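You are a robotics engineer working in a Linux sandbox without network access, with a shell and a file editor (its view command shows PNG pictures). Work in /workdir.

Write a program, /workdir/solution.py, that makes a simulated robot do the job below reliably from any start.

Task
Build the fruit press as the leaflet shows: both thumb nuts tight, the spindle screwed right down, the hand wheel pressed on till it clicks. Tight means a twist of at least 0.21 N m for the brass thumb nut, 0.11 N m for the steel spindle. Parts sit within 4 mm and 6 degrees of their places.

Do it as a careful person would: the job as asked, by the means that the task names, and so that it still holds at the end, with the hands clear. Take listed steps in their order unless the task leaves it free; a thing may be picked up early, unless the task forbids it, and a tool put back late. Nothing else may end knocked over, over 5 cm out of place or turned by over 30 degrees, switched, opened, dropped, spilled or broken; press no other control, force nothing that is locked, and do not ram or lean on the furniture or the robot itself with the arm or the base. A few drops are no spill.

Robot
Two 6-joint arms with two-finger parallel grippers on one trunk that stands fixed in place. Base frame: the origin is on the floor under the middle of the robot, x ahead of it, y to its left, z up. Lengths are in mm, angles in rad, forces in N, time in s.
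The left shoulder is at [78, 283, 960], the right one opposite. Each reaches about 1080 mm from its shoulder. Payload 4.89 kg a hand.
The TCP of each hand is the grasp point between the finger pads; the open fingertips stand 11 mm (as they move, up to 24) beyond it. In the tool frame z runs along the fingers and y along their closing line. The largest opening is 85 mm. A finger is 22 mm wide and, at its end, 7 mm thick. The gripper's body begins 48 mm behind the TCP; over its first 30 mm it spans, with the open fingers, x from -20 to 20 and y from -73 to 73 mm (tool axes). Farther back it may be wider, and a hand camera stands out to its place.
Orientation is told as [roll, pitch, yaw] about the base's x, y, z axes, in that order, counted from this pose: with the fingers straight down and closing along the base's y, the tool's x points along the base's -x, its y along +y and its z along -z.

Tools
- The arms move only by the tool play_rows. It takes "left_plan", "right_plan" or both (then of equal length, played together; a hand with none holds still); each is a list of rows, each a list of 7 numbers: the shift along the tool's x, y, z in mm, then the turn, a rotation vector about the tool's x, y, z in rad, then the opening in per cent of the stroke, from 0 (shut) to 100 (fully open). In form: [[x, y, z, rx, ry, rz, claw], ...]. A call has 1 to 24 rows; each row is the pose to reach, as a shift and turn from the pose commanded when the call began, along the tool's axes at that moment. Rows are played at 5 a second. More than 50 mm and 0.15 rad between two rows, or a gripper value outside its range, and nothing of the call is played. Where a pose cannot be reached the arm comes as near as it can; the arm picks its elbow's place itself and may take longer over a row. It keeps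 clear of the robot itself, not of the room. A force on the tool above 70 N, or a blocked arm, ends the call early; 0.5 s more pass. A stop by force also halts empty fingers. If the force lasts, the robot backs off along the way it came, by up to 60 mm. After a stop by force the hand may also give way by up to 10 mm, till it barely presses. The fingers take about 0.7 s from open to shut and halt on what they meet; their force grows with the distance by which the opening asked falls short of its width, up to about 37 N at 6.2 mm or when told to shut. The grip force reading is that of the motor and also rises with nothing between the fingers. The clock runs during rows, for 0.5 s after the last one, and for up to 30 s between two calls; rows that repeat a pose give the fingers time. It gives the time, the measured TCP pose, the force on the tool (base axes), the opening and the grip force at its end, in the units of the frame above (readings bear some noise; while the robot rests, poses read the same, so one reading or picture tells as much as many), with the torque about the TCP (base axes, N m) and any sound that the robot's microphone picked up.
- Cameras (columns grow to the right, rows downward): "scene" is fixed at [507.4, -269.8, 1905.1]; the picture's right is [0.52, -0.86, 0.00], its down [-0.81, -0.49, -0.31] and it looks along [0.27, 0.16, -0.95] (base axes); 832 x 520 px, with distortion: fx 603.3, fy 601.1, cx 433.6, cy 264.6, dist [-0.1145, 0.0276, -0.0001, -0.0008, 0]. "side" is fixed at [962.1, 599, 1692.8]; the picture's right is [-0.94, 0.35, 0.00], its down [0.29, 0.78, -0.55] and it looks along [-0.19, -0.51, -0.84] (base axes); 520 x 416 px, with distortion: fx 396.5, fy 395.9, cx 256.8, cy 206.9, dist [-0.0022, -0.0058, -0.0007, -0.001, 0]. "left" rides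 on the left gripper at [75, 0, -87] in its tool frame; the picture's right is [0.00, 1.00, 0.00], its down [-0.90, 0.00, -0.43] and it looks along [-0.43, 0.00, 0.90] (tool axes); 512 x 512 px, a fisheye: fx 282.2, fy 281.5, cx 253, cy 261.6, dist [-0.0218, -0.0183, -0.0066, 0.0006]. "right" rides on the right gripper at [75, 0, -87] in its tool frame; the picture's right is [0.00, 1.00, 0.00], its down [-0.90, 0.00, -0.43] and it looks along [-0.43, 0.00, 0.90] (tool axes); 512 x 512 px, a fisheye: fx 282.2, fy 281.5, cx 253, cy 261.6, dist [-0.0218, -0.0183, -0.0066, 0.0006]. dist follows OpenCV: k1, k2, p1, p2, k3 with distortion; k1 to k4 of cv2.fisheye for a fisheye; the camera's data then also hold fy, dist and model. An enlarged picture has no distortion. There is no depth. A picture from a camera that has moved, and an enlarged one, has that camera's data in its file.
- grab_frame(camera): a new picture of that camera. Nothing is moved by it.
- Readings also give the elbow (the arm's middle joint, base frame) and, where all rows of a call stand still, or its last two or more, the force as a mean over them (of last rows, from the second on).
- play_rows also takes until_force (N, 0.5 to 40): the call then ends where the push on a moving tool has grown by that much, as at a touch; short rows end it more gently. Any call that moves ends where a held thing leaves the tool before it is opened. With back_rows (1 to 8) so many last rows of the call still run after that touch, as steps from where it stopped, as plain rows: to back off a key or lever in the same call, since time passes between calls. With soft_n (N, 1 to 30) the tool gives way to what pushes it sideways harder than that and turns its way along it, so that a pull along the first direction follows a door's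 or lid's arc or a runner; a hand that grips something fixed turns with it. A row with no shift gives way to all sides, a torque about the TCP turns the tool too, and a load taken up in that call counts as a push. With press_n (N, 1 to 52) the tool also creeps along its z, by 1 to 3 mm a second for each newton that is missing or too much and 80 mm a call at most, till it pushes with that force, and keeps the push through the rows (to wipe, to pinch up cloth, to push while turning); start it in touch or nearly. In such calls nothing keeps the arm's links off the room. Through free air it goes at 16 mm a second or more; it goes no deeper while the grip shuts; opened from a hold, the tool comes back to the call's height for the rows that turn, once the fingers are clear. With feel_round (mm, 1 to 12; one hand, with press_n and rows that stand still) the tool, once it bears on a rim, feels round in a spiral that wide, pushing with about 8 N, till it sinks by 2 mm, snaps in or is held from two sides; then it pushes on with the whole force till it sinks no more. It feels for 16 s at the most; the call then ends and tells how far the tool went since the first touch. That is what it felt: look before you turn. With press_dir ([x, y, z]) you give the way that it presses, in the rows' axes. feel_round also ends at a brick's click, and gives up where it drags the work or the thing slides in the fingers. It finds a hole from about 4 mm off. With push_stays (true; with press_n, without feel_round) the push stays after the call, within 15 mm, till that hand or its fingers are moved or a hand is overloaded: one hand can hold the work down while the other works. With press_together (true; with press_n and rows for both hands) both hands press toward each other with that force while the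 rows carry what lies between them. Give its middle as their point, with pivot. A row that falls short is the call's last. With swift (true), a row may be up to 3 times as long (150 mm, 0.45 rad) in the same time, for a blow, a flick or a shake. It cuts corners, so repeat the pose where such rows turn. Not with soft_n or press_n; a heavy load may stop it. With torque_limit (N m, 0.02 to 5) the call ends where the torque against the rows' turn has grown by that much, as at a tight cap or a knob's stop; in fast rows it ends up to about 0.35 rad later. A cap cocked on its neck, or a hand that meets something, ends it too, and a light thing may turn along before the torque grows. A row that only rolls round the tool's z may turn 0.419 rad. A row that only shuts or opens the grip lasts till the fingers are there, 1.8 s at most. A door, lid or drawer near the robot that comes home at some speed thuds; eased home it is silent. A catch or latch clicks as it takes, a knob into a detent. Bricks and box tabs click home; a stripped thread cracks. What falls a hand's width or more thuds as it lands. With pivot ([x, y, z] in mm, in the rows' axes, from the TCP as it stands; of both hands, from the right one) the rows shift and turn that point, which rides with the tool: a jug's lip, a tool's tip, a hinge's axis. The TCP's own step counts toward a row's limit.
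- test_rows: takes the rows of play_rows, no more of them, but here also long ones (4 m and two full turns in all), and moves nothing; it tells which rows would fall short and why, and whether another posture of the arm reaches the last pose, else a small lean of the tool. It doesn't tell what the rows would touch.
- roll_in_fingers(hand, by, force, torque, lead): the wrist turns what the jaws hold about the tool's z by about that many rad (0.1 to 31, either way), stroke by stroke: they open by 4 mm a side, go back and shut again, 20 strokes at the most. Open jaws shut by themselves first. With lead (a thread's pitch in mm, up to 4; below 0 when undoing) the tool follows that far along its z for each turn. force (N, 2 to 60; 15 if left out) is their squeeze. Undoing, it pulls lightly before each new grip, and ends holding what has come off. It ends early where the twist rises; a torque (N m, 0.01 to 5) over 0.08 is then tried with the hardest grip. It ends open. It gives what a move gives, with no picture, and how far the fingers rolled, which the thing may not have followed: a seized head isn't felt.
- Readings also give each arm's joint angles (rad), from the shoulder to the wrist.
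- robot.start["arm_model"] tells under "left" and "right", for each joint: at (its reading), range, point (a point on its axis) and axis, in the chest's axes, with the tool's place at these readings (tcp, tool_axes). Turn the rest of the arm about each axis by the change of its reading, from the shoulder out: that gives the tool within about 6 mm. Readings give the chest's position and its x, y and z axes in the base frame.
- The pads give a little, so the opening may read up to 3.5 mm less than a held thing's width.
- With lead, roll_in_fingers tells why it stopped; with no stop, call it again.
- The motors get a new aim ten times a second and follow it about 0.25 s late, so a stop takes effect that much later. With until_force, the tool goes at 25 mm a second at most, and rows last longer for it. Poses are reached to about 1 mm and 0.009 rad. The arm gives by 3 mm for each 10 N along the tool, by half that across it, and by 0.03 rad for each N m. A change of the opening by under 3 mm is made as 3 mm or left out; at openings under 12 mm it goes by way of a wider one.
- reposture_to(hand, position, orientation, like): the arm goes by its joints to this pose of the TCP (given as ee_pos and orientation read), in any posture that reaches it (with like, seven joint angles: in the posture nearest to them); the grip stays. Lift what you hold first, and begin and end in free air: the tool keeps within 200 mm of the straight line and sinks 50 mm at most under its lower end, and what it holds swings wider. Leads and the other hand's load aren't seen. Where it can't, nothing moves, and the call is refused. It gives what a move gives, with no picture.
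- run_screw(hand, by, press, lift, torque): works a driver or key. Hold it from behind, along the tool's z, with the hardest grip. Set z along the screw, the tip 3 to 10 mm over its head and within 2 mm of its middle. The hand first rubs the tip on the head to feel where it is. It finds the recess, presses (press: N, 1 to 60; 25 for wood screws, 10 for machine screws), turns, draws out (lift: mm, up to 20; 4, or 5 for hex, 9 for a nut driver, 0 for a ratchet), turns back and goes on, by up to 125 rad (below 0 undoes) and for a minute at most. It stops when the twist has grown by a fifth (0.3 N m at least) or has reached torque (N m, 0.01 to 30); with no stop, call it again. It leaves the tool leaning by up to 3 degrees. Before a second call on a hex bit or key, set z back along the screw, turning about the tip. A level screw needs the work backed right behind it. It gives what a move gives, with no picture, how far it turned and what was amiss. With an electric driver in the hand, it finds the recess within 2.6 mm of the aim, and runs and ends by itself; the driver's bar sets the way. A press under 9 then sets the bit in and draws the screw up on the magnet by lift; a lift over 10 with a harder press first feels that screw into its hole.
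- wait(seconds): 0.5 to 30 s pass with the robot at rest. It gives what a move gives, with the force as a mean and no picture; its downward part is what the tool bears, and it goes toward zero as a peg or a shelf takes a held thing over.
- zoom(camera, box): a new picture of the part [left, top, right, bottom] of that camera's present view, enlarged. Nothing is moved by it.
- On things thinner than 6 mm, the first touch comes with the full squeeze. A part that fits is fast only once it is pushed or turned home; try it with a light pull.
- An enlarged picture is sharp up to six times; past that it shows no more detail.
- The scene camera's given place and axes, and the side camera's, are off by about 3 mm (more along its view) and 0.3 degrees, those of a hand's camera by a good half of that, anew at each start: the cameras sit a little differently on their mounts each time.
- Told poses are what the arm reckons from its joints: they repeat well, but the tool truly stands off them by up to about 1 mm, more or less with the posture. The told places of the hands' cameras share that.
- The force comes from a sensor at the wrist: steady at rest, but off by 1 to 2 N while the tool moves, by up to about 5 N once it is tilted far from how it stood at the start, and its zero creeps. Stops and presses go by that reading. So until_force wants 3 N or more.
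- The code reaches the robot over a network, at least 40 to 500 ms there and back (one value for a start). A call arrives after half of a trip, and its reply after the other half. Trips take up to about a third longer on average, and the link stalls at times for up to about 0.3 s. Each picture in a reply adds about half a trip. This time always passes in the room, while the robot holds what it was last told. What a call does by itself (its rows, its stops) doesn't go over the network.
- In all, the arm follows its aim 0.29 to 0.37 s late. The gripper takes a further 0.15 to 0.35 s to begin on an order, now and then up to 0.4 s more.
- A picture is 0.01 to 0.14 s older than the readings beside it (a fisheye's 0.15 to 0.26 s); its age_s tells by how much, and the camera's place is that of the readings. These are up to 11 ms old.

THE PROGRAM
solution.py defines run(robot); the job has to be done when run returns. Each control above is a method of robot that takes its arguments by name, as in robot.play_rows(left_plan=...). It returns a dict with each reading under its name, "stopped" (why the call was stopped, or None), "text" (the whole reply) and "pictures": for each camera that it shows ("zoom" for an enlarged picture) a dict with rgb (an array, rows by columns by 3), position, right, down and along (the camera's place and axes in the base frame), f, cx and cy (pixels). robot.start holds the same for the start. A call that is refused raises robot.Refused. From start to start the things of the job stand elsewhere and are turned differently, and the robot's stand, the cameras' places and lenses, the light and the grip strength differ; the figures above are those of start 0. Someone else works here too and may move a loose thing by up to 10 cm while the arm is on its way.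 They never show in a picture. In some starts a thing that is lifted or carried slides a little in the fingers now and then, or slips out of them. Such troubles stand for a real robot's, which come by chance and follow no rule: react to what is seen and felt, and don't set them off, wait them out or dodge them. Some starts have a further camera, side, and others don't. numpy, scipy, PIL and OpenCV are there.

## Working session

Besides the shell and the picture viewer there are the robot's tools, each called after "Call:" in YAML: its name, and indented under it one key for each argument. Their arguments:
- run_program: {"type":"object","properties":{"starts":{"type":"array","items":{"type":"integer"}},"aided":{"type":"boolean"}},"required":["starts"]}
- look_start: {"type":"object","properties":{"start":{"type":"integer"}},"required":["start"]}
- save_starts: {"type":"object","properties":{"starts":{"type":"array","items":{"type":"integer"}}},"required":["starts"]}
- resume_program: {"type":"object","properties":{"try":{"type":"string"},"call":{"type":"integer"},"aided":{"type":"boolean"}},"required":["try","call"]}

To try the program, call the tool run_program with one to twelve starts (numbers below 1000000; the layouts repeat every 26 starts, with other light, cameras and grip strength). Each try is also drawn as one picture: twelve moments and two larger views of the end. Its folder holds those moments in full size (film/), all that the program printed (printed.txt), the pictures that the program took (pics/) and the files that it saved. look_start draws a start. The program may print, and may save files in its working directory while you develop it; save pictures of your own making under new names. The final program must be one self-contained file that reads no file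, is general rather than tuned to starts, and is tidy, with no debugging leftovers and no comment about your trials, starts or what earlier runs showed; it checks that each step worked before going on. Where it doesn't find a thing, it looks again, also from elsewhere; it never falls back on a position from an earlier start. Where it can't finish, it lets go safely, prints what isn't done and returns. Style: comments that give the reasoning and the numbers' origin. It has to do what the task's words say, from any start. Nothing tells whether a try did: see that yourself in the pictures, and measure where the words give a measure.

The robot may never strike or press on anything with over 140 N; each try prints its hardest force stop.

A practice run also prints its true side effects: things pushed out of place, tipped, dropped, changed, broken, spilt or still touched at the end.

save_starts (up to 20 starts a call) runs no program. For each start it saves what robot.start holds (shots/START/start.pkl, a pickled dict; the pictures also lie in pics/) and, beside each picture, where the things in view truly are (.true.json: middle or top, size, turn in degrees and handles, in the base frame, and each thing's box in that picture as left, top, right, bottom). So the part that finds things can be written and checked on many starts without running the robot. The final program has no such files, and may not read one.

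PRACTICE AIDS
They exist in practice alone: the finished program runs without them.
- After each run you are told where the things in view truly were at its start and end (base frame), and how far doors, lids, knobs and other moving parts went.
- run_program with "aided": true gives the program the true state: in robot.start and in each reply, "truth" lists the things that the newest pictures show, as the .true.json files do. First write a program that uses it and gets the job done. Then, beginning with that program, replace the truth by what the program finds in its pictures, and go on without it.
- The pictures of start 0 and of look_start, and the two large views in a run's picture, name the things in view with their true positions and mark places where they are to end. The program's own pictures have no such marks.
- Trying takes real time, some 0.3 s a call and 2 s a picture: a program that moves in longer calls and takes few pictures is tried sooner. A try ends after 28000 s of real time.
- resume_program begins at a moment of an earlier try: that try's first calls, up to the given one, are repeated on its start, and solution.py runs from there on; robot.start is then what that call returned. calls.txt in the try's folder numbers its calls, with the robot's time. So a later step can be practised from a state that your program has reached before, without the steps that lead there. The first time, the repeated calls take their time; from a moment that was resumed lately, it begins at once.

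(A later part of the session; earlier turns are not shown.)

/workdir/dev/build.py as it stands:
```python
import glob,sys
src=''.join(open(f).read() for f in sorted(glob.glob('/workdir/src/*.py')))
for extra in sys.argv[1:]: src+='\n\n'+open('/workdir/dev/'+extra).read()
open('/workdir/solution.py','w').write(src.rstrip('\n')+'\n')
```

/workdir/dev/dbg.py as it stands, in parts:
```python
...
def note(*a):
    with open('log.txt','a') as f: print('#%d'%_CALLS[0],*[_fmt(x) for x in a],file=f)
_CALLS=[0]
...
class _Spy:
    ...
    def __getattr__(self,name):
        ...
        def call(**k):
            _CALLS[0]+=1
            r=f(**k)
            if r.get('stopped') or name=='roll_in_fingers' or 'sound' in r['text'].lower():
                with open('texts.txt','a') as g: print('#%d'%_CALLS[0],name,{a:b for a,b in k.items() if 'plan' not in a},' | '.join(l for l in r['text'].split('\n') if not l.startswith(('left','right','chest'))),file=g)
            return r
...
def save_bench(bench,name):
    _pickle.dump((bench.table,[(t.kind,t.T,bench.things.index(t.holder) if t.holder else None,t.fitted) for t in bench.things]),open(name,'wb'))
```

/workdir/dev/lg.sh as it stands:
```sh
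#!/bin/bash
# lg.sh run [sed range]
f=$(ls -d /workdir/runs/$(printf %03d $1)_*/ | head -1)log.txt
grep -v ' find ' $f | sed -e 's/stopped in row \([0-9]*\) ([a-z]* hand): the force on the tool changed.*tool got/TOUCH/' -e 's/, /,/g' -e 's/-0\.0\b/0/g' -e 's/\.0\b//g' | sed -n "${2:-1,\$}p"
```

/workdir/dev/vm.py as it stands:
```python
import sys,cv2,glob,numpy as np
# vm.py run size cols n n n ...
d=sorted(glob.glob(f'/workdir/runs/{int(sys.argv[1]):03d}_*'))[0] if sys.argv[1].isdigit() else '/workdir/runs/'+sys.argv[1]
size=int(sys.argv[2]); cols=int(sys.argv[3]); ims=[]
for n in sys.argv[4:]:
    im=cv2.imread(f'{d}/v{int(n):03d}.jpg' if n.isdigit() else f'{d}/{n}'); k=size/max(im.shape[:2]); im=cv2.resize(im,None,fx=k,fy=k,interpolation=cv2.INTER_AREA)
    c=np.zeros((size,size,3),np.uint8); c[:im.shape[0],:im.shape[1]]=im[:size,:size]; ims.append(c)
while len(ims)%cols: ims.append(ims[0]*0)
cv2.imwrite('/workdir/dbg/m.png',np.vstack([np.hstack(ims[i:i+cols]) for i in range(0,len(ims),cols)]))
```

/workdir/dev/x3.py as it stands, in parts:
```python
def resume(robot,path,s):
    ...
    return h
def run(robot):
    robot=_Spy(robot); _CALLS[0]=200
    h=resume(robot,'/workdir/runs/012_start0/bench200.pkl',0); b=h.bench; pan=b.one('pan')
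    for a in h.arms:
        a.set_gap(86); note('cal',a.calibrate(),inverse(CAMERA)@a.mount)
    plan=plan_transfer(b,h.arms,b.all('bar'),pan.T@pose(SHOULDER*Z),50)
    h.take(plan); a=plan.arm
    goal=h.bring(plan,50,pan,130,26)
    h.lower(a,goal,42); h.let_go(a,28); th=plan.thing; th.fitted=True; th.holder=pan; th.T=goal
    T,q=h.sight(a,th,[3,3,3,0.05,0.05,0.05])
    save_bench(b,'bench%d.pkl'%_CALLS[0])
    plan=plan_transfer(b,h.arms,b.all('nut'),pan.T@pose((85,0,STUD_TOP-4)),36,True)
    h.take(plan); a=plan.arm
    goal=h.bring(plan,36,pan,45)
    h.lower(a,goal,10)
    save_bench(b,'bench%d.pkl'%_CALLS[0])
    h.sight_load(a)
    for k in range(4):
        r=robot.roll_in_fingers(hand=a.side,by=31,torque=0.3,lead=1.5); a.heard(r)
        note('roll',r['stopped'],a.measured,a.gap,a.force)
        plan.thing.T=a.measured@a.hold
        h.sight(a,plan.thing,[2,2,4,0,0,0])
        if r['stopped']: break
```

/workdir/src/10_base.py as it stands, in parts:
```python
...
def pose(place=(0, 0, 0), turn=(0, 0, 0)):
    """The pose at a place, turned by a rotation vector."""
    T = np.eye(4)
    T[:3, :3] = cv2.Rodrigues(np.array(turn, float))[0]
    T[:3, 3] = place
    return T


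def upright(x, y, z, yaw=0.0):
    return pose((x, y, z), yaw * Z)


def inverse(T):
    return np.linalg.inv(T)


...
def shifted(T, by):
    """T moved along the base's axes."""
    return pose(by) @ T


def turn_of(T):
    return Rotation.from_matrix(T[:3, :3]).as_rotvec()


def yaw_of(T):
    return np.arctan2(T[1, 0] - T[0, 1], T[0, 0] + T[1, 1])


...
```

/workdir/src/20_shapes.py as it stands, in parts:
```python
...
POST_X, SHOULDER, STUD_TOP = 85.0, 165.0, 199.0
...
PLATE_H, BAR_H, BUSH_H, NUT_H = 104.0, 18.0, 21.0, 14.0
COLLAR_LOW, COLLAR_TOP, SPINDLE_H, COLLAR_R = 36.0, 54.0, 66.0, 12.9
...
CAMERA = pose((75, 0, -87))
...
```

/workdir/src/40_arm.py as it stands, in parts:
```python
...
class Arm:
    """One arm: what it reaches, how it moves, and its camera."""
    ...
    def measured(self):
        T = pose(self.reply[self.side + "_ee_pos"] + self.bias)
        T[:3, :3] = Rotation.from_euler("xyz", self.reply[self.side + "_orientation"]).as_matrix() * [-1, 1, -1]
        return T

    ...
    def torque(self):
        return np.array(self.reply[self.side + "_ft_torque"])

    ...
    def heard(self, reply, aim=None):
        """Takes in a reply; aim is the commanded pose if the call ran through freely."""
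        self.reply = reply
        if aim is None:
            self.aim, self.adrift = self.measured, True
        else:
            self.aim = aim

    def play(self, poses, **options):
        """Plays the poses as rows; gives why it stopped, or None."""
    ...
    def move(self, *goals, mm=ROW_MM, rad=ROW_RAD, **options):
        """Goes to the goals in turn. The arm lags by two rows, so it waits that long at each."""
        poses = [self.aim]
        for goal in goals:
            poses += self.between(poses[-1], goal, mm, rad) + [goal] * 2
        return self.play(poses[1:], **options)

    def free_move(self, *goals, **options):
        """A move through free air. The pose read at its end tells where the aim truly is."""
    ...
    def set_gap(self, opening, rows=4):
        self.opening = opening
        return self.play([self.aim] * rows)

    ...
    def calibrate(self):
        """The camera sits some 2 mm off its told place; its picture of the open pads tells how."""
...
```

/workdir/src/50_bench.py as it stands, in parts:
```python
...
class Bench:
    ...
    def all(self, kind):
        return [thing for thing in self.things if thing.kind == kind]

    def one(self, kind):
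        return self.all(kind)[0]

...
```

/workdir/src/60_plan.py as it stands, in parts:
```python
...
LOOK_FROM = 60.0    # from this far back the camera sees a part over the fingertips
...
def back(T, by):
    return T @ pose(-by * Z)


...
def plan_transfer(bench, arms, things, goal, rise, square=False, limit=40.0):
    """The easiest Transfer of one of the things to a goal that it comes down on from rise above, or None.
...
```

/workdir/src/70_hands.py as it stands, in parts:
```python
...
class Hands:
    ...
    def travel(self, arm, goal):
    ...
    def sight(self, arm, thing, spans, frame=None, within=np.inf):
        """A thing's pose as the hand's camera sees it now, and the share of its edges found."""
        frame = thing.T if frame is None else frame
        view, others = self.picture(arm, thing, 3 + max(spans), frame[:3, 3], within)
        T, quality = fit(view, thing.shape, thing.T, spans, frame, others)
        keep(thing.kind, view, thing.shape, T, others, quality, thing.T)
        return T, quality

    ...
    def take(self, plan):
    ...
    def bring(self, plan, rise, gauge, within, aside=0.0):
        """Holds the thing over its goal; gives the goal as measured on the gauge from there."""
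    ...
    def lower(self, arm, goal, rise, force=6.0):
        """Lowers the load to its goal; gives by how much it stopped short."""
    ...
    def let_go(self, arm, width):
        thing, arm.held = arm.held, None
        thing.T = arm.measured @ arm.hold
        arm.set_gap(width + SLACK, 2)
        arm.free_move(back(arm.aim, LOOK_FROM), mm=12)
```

Call:
resume_program:
  try: "012_start0"
  call: 200
  aided: true

```text
start 0: the program ran to its end; ended at 707 s after 45 calls; force stops 0; side effects: none; picture: runs/013_start0/film.png
truly, at the start (base frame, mm): green press pan middle [779.0, -44.0, 839.0], turned -86.0 degrees; slotted basket ring middle [850.0, -259.0, 748.0], turned -68.0 degrees; oak stave middle [735.0, 236.0, 795.0], turned 4.0 degrees; oak stave middle [738.0, 194.0, 795.0], turned 4.0 degrees; oak stave middle [741.0, 152.0, 795.0], turned 4.0 degrees; oak stave middle [744.0, 110.0, 795.0], turned 4.0 degrees; oak stave middle [845.0, 238.0, 795.0], turned 0.0 degrees; oak stave middle [845.0, 196.0, 795.0], turned 0.0 degrees; oak stave middle [845.0, 154.0, 795.0], turned 0.0 degrees; oak stave middle [845.0, 112.0, 795.0], turned 0.0 degrees; steel top hoop middle [877.0, -456.0, 747.0], turned -59.0 degrees; press plate middle [703.0, -236.0, 792.0], turned -84.0 degrees; green cross bar middle [845.0, 354.0, 750.0], turned 39.0 degrees; brass thumb nut middle [647.0, -330.0, 747.0], turned -144.0 degrees; brass thumb nut middle [609.0, -187.0, 747.0], turned -73.0 degrees; steel spindle middle [723.0, -355.0, 779.0], turned -86.0 degrees
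truly, at the end (base frame, mm): green press pan middle [779.0, -44.0, 839.0], turned -86.0 degrees; slotted basket ring middle [790.0, -43.0, 784.0], turned 4.0 degrees; oak stave middle [757.0, -80.0, 826.0], turned -41.0 degrees; oak stave middle [740.0, -47.0, 826.0], turned -86.0 degrees; oak stave middle [787.0, 7.0, 826.0], turned 4.0 degrees; oak stave middle [828.0, -76.0, 826.0], turned 49.0 degrees; oak stave middle [794.0, -93.0, 826.0], turned -175.0 degrees; oak stave middle [841.0, -40.0, 826.0], turned -86.0 degrees; oak stave middle [824.0, -5.0, 826.0], turned -41.0 degrees; oak stave middle [753.0, -10.0, 826.0], turned 49.0 degrees; steel top hoop middle [790.0, -42.0, 870.0], turned -24.0 degrees; press plate middle [791.0, -42.0, 834.0], turned -65.0 degrees; green cross bar middle [790.0, -43.0, 915.0], turned 94.0 degrees; brass thumb nut middle [647.0, -330.0, 747.0], turned -144.0 degrees; brass thumb nut middle [796.0, -128.0, 930.0], turned 106.0 degrees; steel spindle middle [723.0, -355.0, 779.0], turned -86.0 degrees
['stopped', 'text', 'clock', 'chest position', 'chest axes', '4.66 times; it has an f, cx and cy of its own', 'truth', 'pictures', 'arm_model']
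```

```bash
cd /workdir; dev/lg.sh 13 | cut -c1-200; cat runs/013_start0/texts.txt; python3 dev/vm.py 13 300 5 2 3 4 5 6 7 8 9 10 11
```

```text
#203 cal True [-0.1,2,-1.8,0,0,0]
#206 cal True [1.3,0.6,1.2,0,0,0]
#211 see 1 bar 0.84 [845.8,353.7,740,0,0,38.8] d [2.1,2.6,0,0,0,0]
#214 gripped 28.10 [-1,0.1,0.3]
#218 see 2 bar 0.72 [764.9,-43.4,954.5,0.2,-0.2,94.5] d [0,0.3,0,0.1,0,0.3]
#219 see 3 pan 0.78 [790.9,-42.6,740,0,0,-85.6] d [0.6,-0.4,0,0,0,0.3]
#221 lowered None 0.22 [-1,0.2,2] [0.23,0.07,0.01] 28.10
#224 see 4 bar 0.77 [790.9,-42.7,905.6,0.1,0.1,94.4] d [0,-0.1,0.6,0,0.1,0]
#229 see 5 nut 0.84 [609.7,-186.8,740,0,0,15] d [0,0.5,0,0,0,0]
#232 gripped 28.90 [-0.5,-0.6,0.2]
#235 see 6 nut 0.94 [796.2,-127.4,971.1,-0.5,0.1,19.4] d [-0.5,-0.2,0,-0.3,0,0]
#236 see 7 pan 0.56 [789.2,-43.4,740,0,0,-85.2] d [-1.8,-0.7,0,0,0,0.4]
#238 lowered None -1.47 [-0.6,-0.7,-0.3] [0.11,-0.09,0.02] 28.90
#239 see 8 nut 0.98 [796.4,-127.9,933.8,0.1,-0.2,20] d [-0.1,-0.1,0.1,-0.1,0,0]
#240 roll None [795.8,-128.2,956.9,-168.4,-61.6,-0.5] 44.00 [-0.2,-0.7,-0.2]
#241 see 9 nut 0.89 [796.2,-127.4,928.2,0.4,1.3,-139.8] d [-0.1,0.1,-1.9,0,0,0]
#242 roll None [795.7,-127.9,955.1,168.7,62.1,1.5] 43.50 [-0.2,-0.8,-0.2]
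#243 see 10 nut 0.91 [796.5,-127.5,925.4,1.2,0.1,-139.6] d [-0.1,-0.1,-3,0,0,0]
#244 roll the twist at the wrist rose to the torque asked for [796.1,-127.9,953.4,-1.1,179.4,0.4] 43.20 [-0.4,-0.4,0.4]
#245 see 11 nut 0.89 [796.5,-127.8,923.2,-0.1,-0.5,0.7] d [0.7,0,-3.5,0,0,0]
#240 roll_in_fingers {'hand': 'right', 'by': 31, 'torque': 0.3, 'lead': 1.5} clock: 594.0 | fingers rolled: 18.5 | strokes: 7
#242 roll_in_fingers {'hand': 'right', 'by': 31, 'torque': 0.3, 'lead': 1.5} clock: 659.1 | fingers rolled: 15.708 | strokes: 6
#244 roll_in_fingers {'hand': 'right', 'by': 31, 'torque': 0.3, 'lead': 1.5} clock: 706.8 | fingers rolled: 6.65 | strokes: 5 | stopped: the twist at the wrist rose to the torque asked for
```

View /workdir/dbg/m.png

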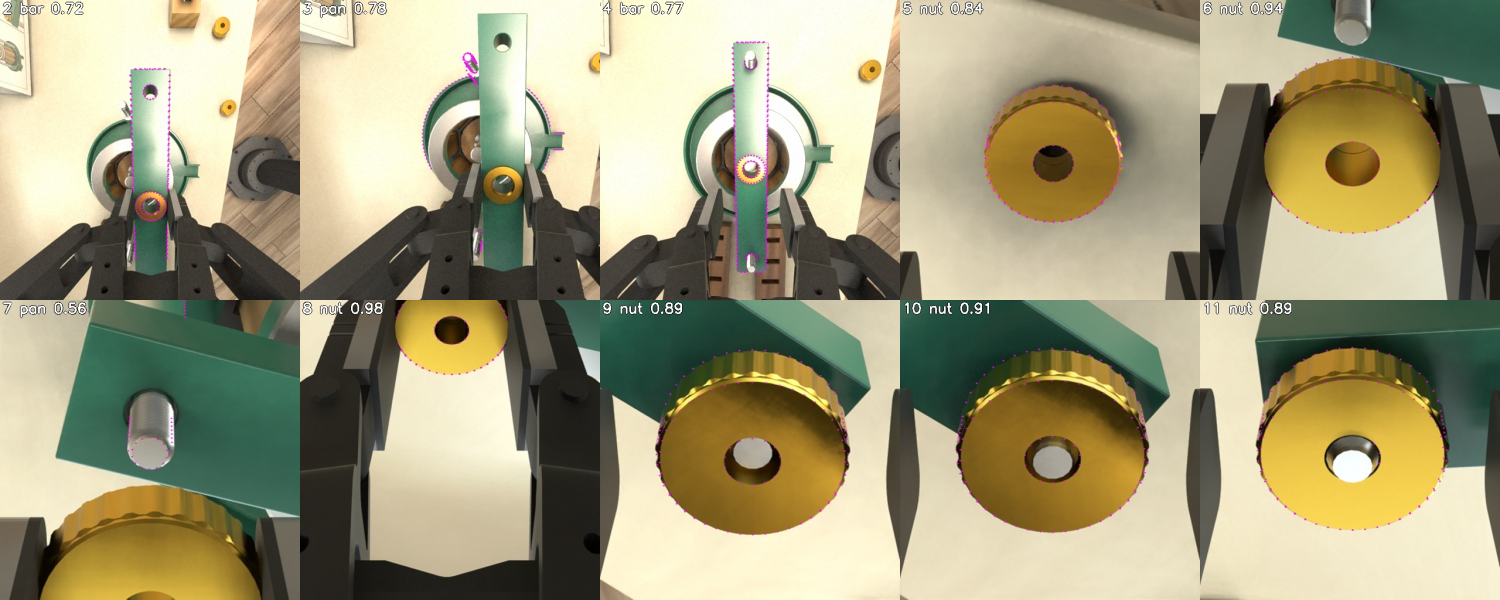

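```bash
cd /workdir
cat >> src/70_hands.py <<'E'

    def screw(self, plan, seat, lead, torque):
        """Turns the thing that stands on its thread until it is down on its seat and takes the torque."""
        arm, thing = plan.arm, plan.thing
        thing.T = upright(*(arm.measured @ arm.hold)[:3, 3], yaw_of(plan.goal))
        arm.held = None
        for _ in range(8):
            reply = self.robot.roll_in_fingers(hand=arm.side, by=19, torque=torque, lead=lead)
            arm.heard(reply)
            arm.opening = arm.gap
            before = thing.T[2, 3]
            thing.T[2, 3] = max(seat[2, 3], before - lead * float(reply["fingers rolled"]) / (2 * np.pi))
            arm.free_move(shifted(thing.T @ plan.grip.pose, 4 * Z))
            thing.T, quality = self.sight(arm, thing, [1.5, 1.5, 4, 0, 0, 0])
            note("screwed", reply["stopped"], thing.T[2, 3] - seat[2, 3], before - thing.T[2, 3])
            if reply["stopped"]:
                break
            arm.free_move(thing.T @ plan.grip.pose, mm=4)
E
python3 - <<'E'
p='/workdir/dev/x3.py'; s=open(p).read()
a=s.index('def run(')
s=s[:a]+'''def run(robot):
    robot=_Spy(robot); _CALLS[0]=224
    h=resume(robot,'/workdir/runs/013_start0/bench224.pkl',0); b=h.bench; pan=b.one('pan')
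    for a in h.arms:
        a.set_gap(86); note('cal',a.calibrate(),inverse(CAMERA)@a.mount)
    def done(plan):
        plan.thing.fitted=True; plan.thing.holder=pan; a=plan.arm
        a.free_move(back(a.aim,LOOK_FROM),mm=12); save_bench(b,'bench%d.pkl'%_CALLS[0])
    def twist(plan,lim):
        a=plan.arm; a.free_move(plan.thing.T@plan.grip.pose,mm=4); a.set_gap(0,2); t0=a.torque
        for k in range(4):
            st=a.move(a.aim@pose(turn=0.04*Z),rad=0.015,torque_limit=lim); note('twist',st,a.torque-t0,a.measured)
            if st: break
        a.set_gap(44,2)
    for side in (1,-1):
        plan=plan_transfer(b,h.arms,[t for t in b.all('nut') if not t.fitted],pan.T@pose((85*side,0,STUD_TOP-8)),40,True)
        h.take(plan); a=plan.arm
        goal=h.bring(plan,40,pan,45)
        h.lower(a,goal,14)
        h.screw(plan,pan.T@pose((85*side,0,SHOULDER+BAR_H)),1.5,0.3)
        twist(plan,0.3)
        done(plan)
    bar=b.one('bar')
    plan=plan_transfer(b,h.arms,b.all('spindle'),bar.T@pose((BUSH_H-10)*Z),36,True)
    h.take(plan); a=plan.arm
    goal=h.bring(plan,36,bar,45)
    h.lower(a,goal,16)
    h.screw(plan,bar.T@pose((BUSH_H-COLLAR_LOW)*Z),3,0.17)
    twist(plan,0.17)
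    done(plan)
    plan=plan_transfer(b,h.arms,b.all('wheel'),b.one('spindle').T@pose(COLLAR_TOP*Z),36,True)
    h.take(plan); a=plan.arm
    goal=h.bring(plan,36,bar,120)
    h.lower(a,goal,18)
    save_bench(b,'bench%d.pkl'%_CALLS[0])
    for f in (10,20,30,40):
        st=a.play([a.aim]*8,press_n=f); note('press',f,st,a.measured@a.hold,a.force,{k:v for k,v in a.reply.items() if not k.startswith(('left','right','chest','text','truth'))})
        if 'click' in a.reply['text']: break
    h.let_go(a,25)
    h.sight(a,plan.thing,[2,2,5,0.03,0.03,0])
    h.travel(a,a.parking)
'''
open(p,'w').write(s)
p='/workdir/dev/dbg.py'; s=open(p).read()
s=s.replace("'sound' in r['text'].lower()","any(w in r['text'].lower() for w in ('sound','click','thud','crack','heard'))")
open(p,'w').write(s)
E
python3 dev/build.py dbg.py x3.py; sed -n '22,26p' runs/013_start0/calls.txt;  tail -2 runs/013_start0/calls.txt
```

```text
22 41.8 s play_rows
23 43.7 s play_rows
24 45.4 s play_rows
25 51.1 s play_rows
26 53.5 s play_rows
244 706.8 s roll_in_fingers
245 707.1 s zoom
```

Call:
resume_program:
  try: "013_start0"
  call: 224
  aided: true

```text
start 0: the program ran to its end; ended at 1061 s after 120 calls; force stops 0; side effects: none; picture: runs/014_start0/film.png
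truly, at the start (base frame, mm): green press pan middle [779.0, -44.0, 839.0], turned -86.0 degrees; slotted basket ring middle [850.0, -259.0, 748.0], turned -68.0 degrees; oak stave middle [735.0, 236.0, 795.0], turned 4.0 degrees; oak stave middle [738.0, 194.0, 795.0], turned 4.0 degrees; oak stave middle [741.0, 152.0, 795.0], turned 4.0 degrees; oak stave middle [744.0, 110.0, 795.0], turned 4.0 degrees; oak stave middle [845.0, 238.0, 795.0], turned 0.0 degrees; oak stave middle [845.0, 196.0, 795.0], turned 0.0 degrees; oak stave middle [845.0, 154.0, 795.0], turned 0.0 degrees; oak stave middle [845.0, 112.0, 795.0], turned 0.0 degrees; steel top hoop middle [877.0, -456.0, 747.0], turned -59.0 degrees; press plate middle [703.0, -236.0, 792.0], turned -84.0 degrees; green cross bar middle [845.0, 354.0, 750.0], turned 39.0 degrees; brass thumb nut middle [647.0, -330.0, 747.0], turned -144.0 degrees; brass thumb nut middle [609.0, -187.0, 747.0], turned -73.0 degrees; steel spindle middle [723.0, -355.0, 779.0], turned -86.0 degrees
truly, at the end (base frame, mm): green press pan middle [779.0, -44.0, 839.0], turned -86.0 degrees; slotted basket ring middle [790.0, -43.0, 784.0], turned 4.0 degrees; oak stave middle [758.0, -80.0, 826.0], turned -40.0 degrees; oak stave middle [741.0, -47.0, 826.0], turned -86.0 degrees; oak stave middle [787.0, 7.0, 826.0], turned 4.0 degrees; oak stave middle [828.0, -76.0, 826.0], turned 49.0 degrees; oak stave middle [794.0, -93.0, 826.0], turned -175.0 degrees; oak stave middle [841.0, -40.0, 826.0], turned -86.0 degrees; oak stave middle [824.0, -5.0, 826.0], turned -41.0 degrees; oak stave middle [753.0, -10.0, 826.0], turned 49.0 degrees; steel top hoop middle [790.0, -42.0, 870.0], turned -24.0 degrees; press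 plate middle [791.0, -42.0, 834.0], turned -65.0 degrees; green cross bar middle [790.0, -43.0, 915.0], turned 94.0 degrees; brass thumb nut middle [784.0, 42.0, 930.0], turned -152.0 degrees; brass thumb nut middle [796.0, -128.0, 930.0], turned -96.0 degrees; steel spindle middle [790.0, -43.0, 931.0], turned 135.0 degrees
['stopped', 'text', 'clock', 'chest position', 'chest axes', '1.22 times; it has an f, cx and cy of its own', 'truth', 'pictures', 'arm_model']
```

```bash
cd /workdir; dev/lg.sh 14 | cut -c1-220; cut -c1-250 runs/014_start0/texts.txt
```

```text
#227 cal True [-0.1,2,-1.4,0,0,0]
#230 cal True [1.3,0.6,1.2,0,0,0]
#235 see 1 nut 0.85 [609.6,-186.8,740,0,0,15] d [-0.1,0.5,0,0,0,0]
#238 gripped 28.90 [-0.3,-0.7,0.5]
#241 see 2 nut 0.95 [797.2,-127.8,971,0.5,0.2,19.1] d [0.2,0.2,0.2,0.3,0.2,0]
#242 see 3 pan 0.46 [789.9,-43,740,0,0,-85.6] d [-1.1,-0.3,0,0,0,0]
#244 lowered None -0.15 [-2.3,-1.3,2] [-0.01,0.04,0.01] 28.90
#248 see 4 nut 0.93 [796.2,-128,927.5,0,0,19.4] d [-0.2,-0.3,1,0,0,0]
#248 screwed None 4.47 3.38
#253 see 5 nut 0.90 [796,-128.1,923.9,0,0,19.4] d [-0.2,-0.1,0.8,0,0,0]
#253 screwed None 0.90 3.57
#257 see 6 nut 0.89 [796.2,-128,923.5,0,0,19.4] d [0.2,0.1,0.3,0,0,0]
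#257 screwed the twist at the wrist rose to the torque asked for 0.54 0.37
#260 twist None [-0.17,-0.1,0.13] [796.2,-128.2,950.4,26.9,-178,-0.2]
#261 twist None [-0.43,-0.18,0.1] [796.1,-128.1,950.3,23.3,-178.5,0]
#262 twist None [-0.45,-0.22,0] [796.1,-128.2,950.3,19.3,-178.9,-0.2]
#263 twist None [-0.01,-0.05,0.04] [796.1,-128.2,950.2,16.3,-179.3,-0.2]
#267 see 7 nut 0.83 [647.1,-330.2,740,0,0,0] d [-0.2,0.2,0,0,0,0]
#270 gripped 28.90 [0,-0.7,0.8]
#274 see 8 nut 0.93 [783.1,41.6,972,0.6,0.2,19.6] d [0,0.1,0.2,0.5,0,0]
#275 see 9 pan 0.58 [790.7,-42.9,740,0,0,-85.4] d [0.8,0,0,0,0,0.2]
#277 lowered None 0.09 [-0.7,-0.8,2.9] [0.07,-0.02,0.02] 28.90
#281 see 10 nut 0.91 [783.5,41.6,927.4,0,0,19.4] d [-0.3,0,0.7,0,0,0]
#281 screwed None 4.37 3.71
#286 see 11 nut 0.88 [783.4,41.5,924,0,0,19.4] d [-0.1,-0.1,1,0,0,0]
#286 screwed None 1.01 3.36
#290 see 12 nut 0.88 [783.4,41.6,923.7,0,0,19.4] d [0,0.1,0.1,0,0,0]
#290 screwed the twist at the wrist rose to the torque asked for 0.75 0.26
#293 twist None [0.34,0.18,-0.01] [783.4,41.7,951.1,26.9,-178,-0.3]
#294 twist None [0.23,0.11,0.07] [783.4,41.8,951,-23.8,178.3,0]
#295 twist None [0.53,0.21,0.06] [783.4,41.8,951,-20.4,178.7,0]
#296 twist stopped in row 3 (right hand): the torque grew by the amount asked; the commanded pose is now the measured one [0.22,0.21,-0.03] [783.4,41.8,950.9,-18.5,178.9,0]
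#301 see 13 spindle 0.49 [723.4,-354.5,746,0,0,-10.8] d [-0.2,0.3,0,0,0,0]
#304 gripped 25.70 [-0.2,-1,0.8]
#308 see 14 spindle 0.65 [790.1,-42.6,950.9,0.2,0.8,19.3] d [-1.1,-0.1,-0.2,0.1,0.7,0]
#309 see 15 bar 0.71 [790.1,-44,905,0,0,94.2] d [-0.6,-1,0,0,0,-0.4]
#311 lowered None -1.60 [-0.2,-0.4,-0.9] [0.15,-0.04,0.02] 25.70
#314 see 16 spindle 0.38 [790.4,-43.3,916.1,0,0,19.6] d [0,0.4,2.9,0,0,0]
#314 screwed the grip shut on nothing 26.08 -1.68
#317 twist None [-0.02,-0.01,0.03] [789.8,-43.4,977.3,27.5,-177.9,-0.1]
#318 twist None [-0.08,0.03,0.04] [789.8,-43.4,977.3,23.8,-178.4,-0.1]
#319 twist None [-0.06,0.05,0.04] [789.8,-43.4,977.3,20.1,-178.9,-0.1]
#320 twist None [-0.08,0.04,0.05] [789.8,-43.4,977.3,16.4,-179.2,-0.2]
#325 see 17 wheel 0.73 [708.6,-463.1,740,0,0,-15] d [-0.1,0,0,0,0,0]
#328 gripped 24.30 [-0.2,-0.9,0.3]
#332 see 18 wheel 0.70 [789.8,-43.1,1006.5,-0.1,0.4,19.5] d [-0.7,-0.2,0.3,-0.1,0.2,0]
#333 see 19 bar 0.70 [790,-43.5,905,0,0,94.1] d [-0.1,0.5,0,0,0,-0.1]
#335 lowered None -1.37 [-0.2,-1.3,-0.5] [0.2,-0.01,0.03] 24.30
#336 press 10 None [790.1,-42.6,954.2,0.1,-0.3,19.4] [-1.1,-1.5,9] {'stopped': None,'clock': 1041.1,'pictures': {}}
#337 press 20 None [790.3,-42.7,954,0.2,-0.5,19.4] [-2.1,-2,19.4] {'stopped': None,'clock': 1043.6,'pictures': {}}
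#338 press 30 None [790.1,-43,952.8,0.1,-0.7,19.4] [-5.7,-3.8,28.5] {'stopped': None,'clock': 1046.2,'heard': 'snap','pictures': {}}
#339 press 40 None [790.1,-43,952.6,0.1,-0.8,19.4] [-6.8,-4.6,38.5] {'stopped': None,'clock': 1048.8,'pictures': {}}
#342 see 20 wheel 0.73 [789.6,-43.3,953.3,0.2,0.7,19.4] d [-0.5,-0.3,0.7,-0.2,1.5,0]
#245 roll_in_fingers {'hand': 'right', 'by': 19, 'torque': 0.3, 'lead': 1.5} clock: 599.2 | fingers rolled: 18.5 | strokes: 7
#250 roll_in_fingers {'hand': 'right', 'by': 19, 'torque': 0.3, 'lead': 1.5} clock: 674.1 | fingers rolled: 18.5 | strokes: 7
#255 roll_in_fingers {'hand': 'right', 'by': 19, 'torque': 0.3, 'lead': 1.5} clock: 710.1 | fingers rolled: 2.81 | strokes: 4 | stopped: the twist at the wrist rose to the torque asked for
#278 roll_in_fingers {'hand': 'right', 'by': 19, 'torque': 0.3, 'lead': 1.5} clock: 820.5 | fingers rolled: 18.326 | strokes: 7
#283 roll_in_fingers {'hand': 'right', 'by': 19, 'torque': 0.3, 'lead': 1.5} clock: 896.6 | fingers rolled: 18.326 | strokes: 7
#288 roll_in_fingers {'hand': 'right', 'by': 19, 'torque': 0.3, 'lead': 1.5} clock: 921.4 | fingers rolled: 1.361 | strokes: 3 | stopped: the twist at the wrist rose to the torque asked for
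#296 play_rows {'torque_limit': 0.3} clock: 938.0 | stopped in row 3 (right hand): the torque grew by the amount asked; the commanded pose is now the measured one
#312 roll_in_fingers {'hand': 'right', 'by': 19, 'torque': 0.17, 'lead': 3} clock: 992.5 | fingers rolled: 2.618 | strokes: 2 | stopped: the grip shut on nothing
#338 play_rows {'press_n': 30} clock: 1046.2 | heard: snap
```

```bash
cd /workdir
cat > dev/x4.py <<'E'
def run(robot):
    robot=_Spy(robot); _CALLS[0]=257
    a=Arm(robot,'right')
    def turn():
        r=robot.grab_frame(camera='right'); 
        return [ (t['turn'] if 'turn' in t else t) for t in r['truth'] if 'nut' in t['name'] and t['centre'][2]>900]
    note('start',turn(),a.measured)
    T=shifted(a.aim,-4*Z)
    def test(by,rad,lim):
        a.free_move(T,mm=4); a.set_gap(0,2); t0=a.torque
        st=a.move(a.aim@pose(turn=by*Z),rad=rad,torque_limit=lim)
        note('twist',by,rad,lim,bool(st),'turned',turn_of(inverse(T)@a.measured)[2],a.torque-t0,a.force,a.reply.get('heard'))
        a.set_gap(44,2); note('   nut',turn())
    test(0.5,0.1,0.21); test(0.5,0.1,0.3); test(0.5,0.04,0.3); test(-0.5,0.1,0.15); test(-0.5,0.04,0.21)
    for tq in (0.3,0.4,0.5):
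        a.free_move(T,mm=4)
        r=robot.roll_in_fingers(hand='right',by=3,torque=tq,lead=1.5); a.heard(r); a.opening=a.gap
        note('roll',tq,r['stopped'],r['fingers rolled'],r.get('heard'),turn())
    test(0.5,0.1,0.3); test(-0.5,0.1,0.3); test(-0.5,0.1,0.5)
E
python3 dev/build.py dbg.py x4.py
```

```text
(no output)
```

Call:
resume_program:
  try: "014_start0"
  call: 257
  aided: true

```text
start 0: the program ran to its end; ended at 839 s after 51 calls; force stops 0; side effects: none; picture: runs/015_start0/film.png
truly, at the start (base frame, mm): green press pan middle [779.0, -44.0, 839.0], turned -86.0 degrees; slotted basket ring middle [850.0, -259.0, 748.0], turned -68.0 degrees; oak stave middle [735.0, 236.0, 795.0], turned 4.0 degrees; oak stave middle [738.0, 194.0, 795.0], turned 4.0 degrees; oak stave middle [741.0, 152.0, 795.0], turned 4.0 degrees; oak stave middle [744.0, 110.0, 795.0], turned 4.0 degrees; oak stave middle [845.0, 238.0, 795.0], turned 0.0 degrees; oak stave middle [845.0, 196.0, 795.0], turned 0.0 degrees; oak stave middle [845.0, 154.0, 795.0], turned 0.0 degrees; oak stave middle [845.0, 112.0, 795.0], turned 0.0 degrees; steel top hoop middle [877.0, -456.0, 747.0], turned -59.0 degrees; press plate middle [703.0, -236.0, 792.0], turned -84.0 degrees; green cross bar middle [845.0, 354.0, 750.0], turned 39.0 degrees; brass thumb nut middle [647.0, -330.0, 747.0], turned -144.0 degrees; brass thumb nut middle [609.0, -187.0, 747.0], turned -73.0 degrees; steel spindle middle [723.0, -355.0, 779.0], turned -86.0 degrees
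truly, at the end (base frame, mm): green press pan middle [779.0, -44.0, 839.0], turned -86.0 degrees; slotted basket ring middle [790.0, -43.0, 784.0], turned 4.0 degrees; oak stave middle [758.0, -80.0, 826.0], turned -41.0 degrees; oak stave middle [741.0, -47.0, 826.0], turned -86.0 degrees; oak stave middle [787.0, 7.0, 826.0], turned 4.0 degrees; oak stave middle [828.0, -76.0, 826.0], turned 49.0 degrees; oak stave middle [794.0, -93.0, 826.0], turned -175.0 degrees; oak stave middle [841.0, -40.0, 826.0], turned -86.0 degrees; oak stave middle [824.0, -5.0, 826.0], turned -41.0 degrees; oak stave middle [753.0, -10.0, 826.0], turned 49.0 degrees; steel top hoop middle [790.0, -43.0, 870.0], turned -24.0 degrees; press plate middle [791.0, -42.0, 834.0], turned -65.0 degrees; green cross bar middle [790.0, -43.0, 915.0], turned 94.0 degrees; brass thumb nut middle [647.0, -330.0, 747.0], turned -144.0 degrees; brass thumb nut middle [796.0, -128.0, 930.0], turned -65.0 degrees; steel spindle middle [723.0, -355.0, 779.0], turned -86.0 degrees
```

```bash
cd /workdir; dev/lg.sh 15 | cut -c1-220; cut -c1-250 runs/015_start0/texts.txt | grep roll
```

```text
#259 start [{'name': 'brass thumb nut','centre': [796,-128,930],'size': [29,29,14],'yaw': -96,'tilt': 0,'foot_top_z': [923,937]}] [796,-127.4,954.3,30.2,-177.4,-0.2]
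#262 twist 0.50 0.10 0.21 True turned 0.17 [-0.15,0.01,-0.26] [-0.3,-0.3,0.2] None
#264    nut [{'name': 'brass thumb nut','centre': [796,-128,930],'size': [29,29,14],'yaw': -96,'tilt': 0,'foot_top_z': [923,937]}]
#267 twist 0.50 0.10 0.30 True turned 0.19 [0.26,0.08,-0.3] [-0.5,-0.7,0.4] None
#269    nut [{'name': 'brass thumb nut','centre': [796,-128,930],'size': [29,29,14],'yaw': -96,'tilt': 0,'foot_top_z': [923,937]}]
#272 twist 0.50 0.04 0.30 True turned 0.19 [0.13,0.2,-0.21] [0,-0.5,-0.4] None
#274    nut [{'name': 'brass thumb nut','centre': [796,-128,930],'size': [29,29,14],'yaw': -96,'tilt': 0,'foot_top_z': [923,937]}]
#277 twist -0.50 0.10 0.15 True turned -0.02 [-0.09,0.03,0.3] [-0.6,-1,0.5] None
#279    nut [{'name': 'brass thumb nut','centre': [796,-128,930],'size': [29,29,14],'yaw': -96,'tilt': 0,'foot_top_z': [923,937]}]
#282 twist -0.50 0.04 0.21 True turned 0.00 [-0.1,0.02,0.25] [-0.5,-0.9,0.2] None
#284    nut [{'name': 'brass thumb nut','centre': [796,-128,930],'size': [29,29,14],'yaw': -96,'tilt': 0,'foot_top_z': [923,937]}]
#287 roll 0.30 the twist at the wrist rose to the torque asked for 0.14 None [{'name': 'brass thumb nut','centre': [796,-128,930],'size': [29,29,14],'yaw': -96,'tilt': 0,'foot_top_z': [923,937]}]
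#290 roll 0.40 the twist at the wrist rose to the torque asked for 0.14 None [{'name': 'brass thumb nut','centre': [796,-128,930],'size': [29,29,14],'yaw': -96,'tilt': 0,'foot_top_z': [923,937]}]
#293 roll 0.50 None 3.00 None [{'name': 'brass thumb nut','centre': [796,-128,930],'size': [29,29,14],'yaw': -97,'tilt': 0,'foot_top_z': [923,937]}]
#296 twist 0.50 0.10 0.30 True turned 0.22 [0.29,0.07,-0.22] [-0.7,-1.2,0] None
#298    nut [{'name': 'brass thumb nut','centre': [796,-128,930],'size': [29,29,14],'yaw': -97,'tilt': 0,'foot_top_z': [923,937]}]
#301 twist -0.50 0.10 0.30 True turned -0.36 [-0.15,-0.08,0.4] [-0.3,-1,-0.1] None
#303    nut [{'name': 'brass thumb nut','centre': [796,-128,930],'size': [29,29,14],'yaw': -93,'tilt': 0,'foot_top_z': [923,937]}]
#306 twist -0.50 0.10 0.50 False turned -0.48 [-0.27,-0.23,0.12] [-0.7,-0.9,0.2] None
#308    nut [{'name': 'brass thumb nut','centre': [796,-128,930],'size': [29,29,14],'yaw': -65,'tilt': 0,'foot_top_z': [923,937]}]
#286 roll_in_fingers {'hand': 'right', 'by': 3, 'torque': 0.3, 'lead': 1.5} clock: 765.4 | fingers rolled: 0.14 | strokes: 2 | stopped: the twist at the wrist rose to the torque asked for
#289 roll_in_fingers {'hand': 'right', 'by': 3, 'torque': 0.4, 'lead': 1.5} clock: 781.0 | fingers rolled: 0.14 | strokes: 2 | stopped: the twist at the wrist rose to the torque asked for
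#292 roll_in_fingers {'hand': 'right', 'by': 3, 'torque': 0.5, 'lead': 1.5} clock: 811.1 | fingers rolled: 3.002 | strokes: 4
```

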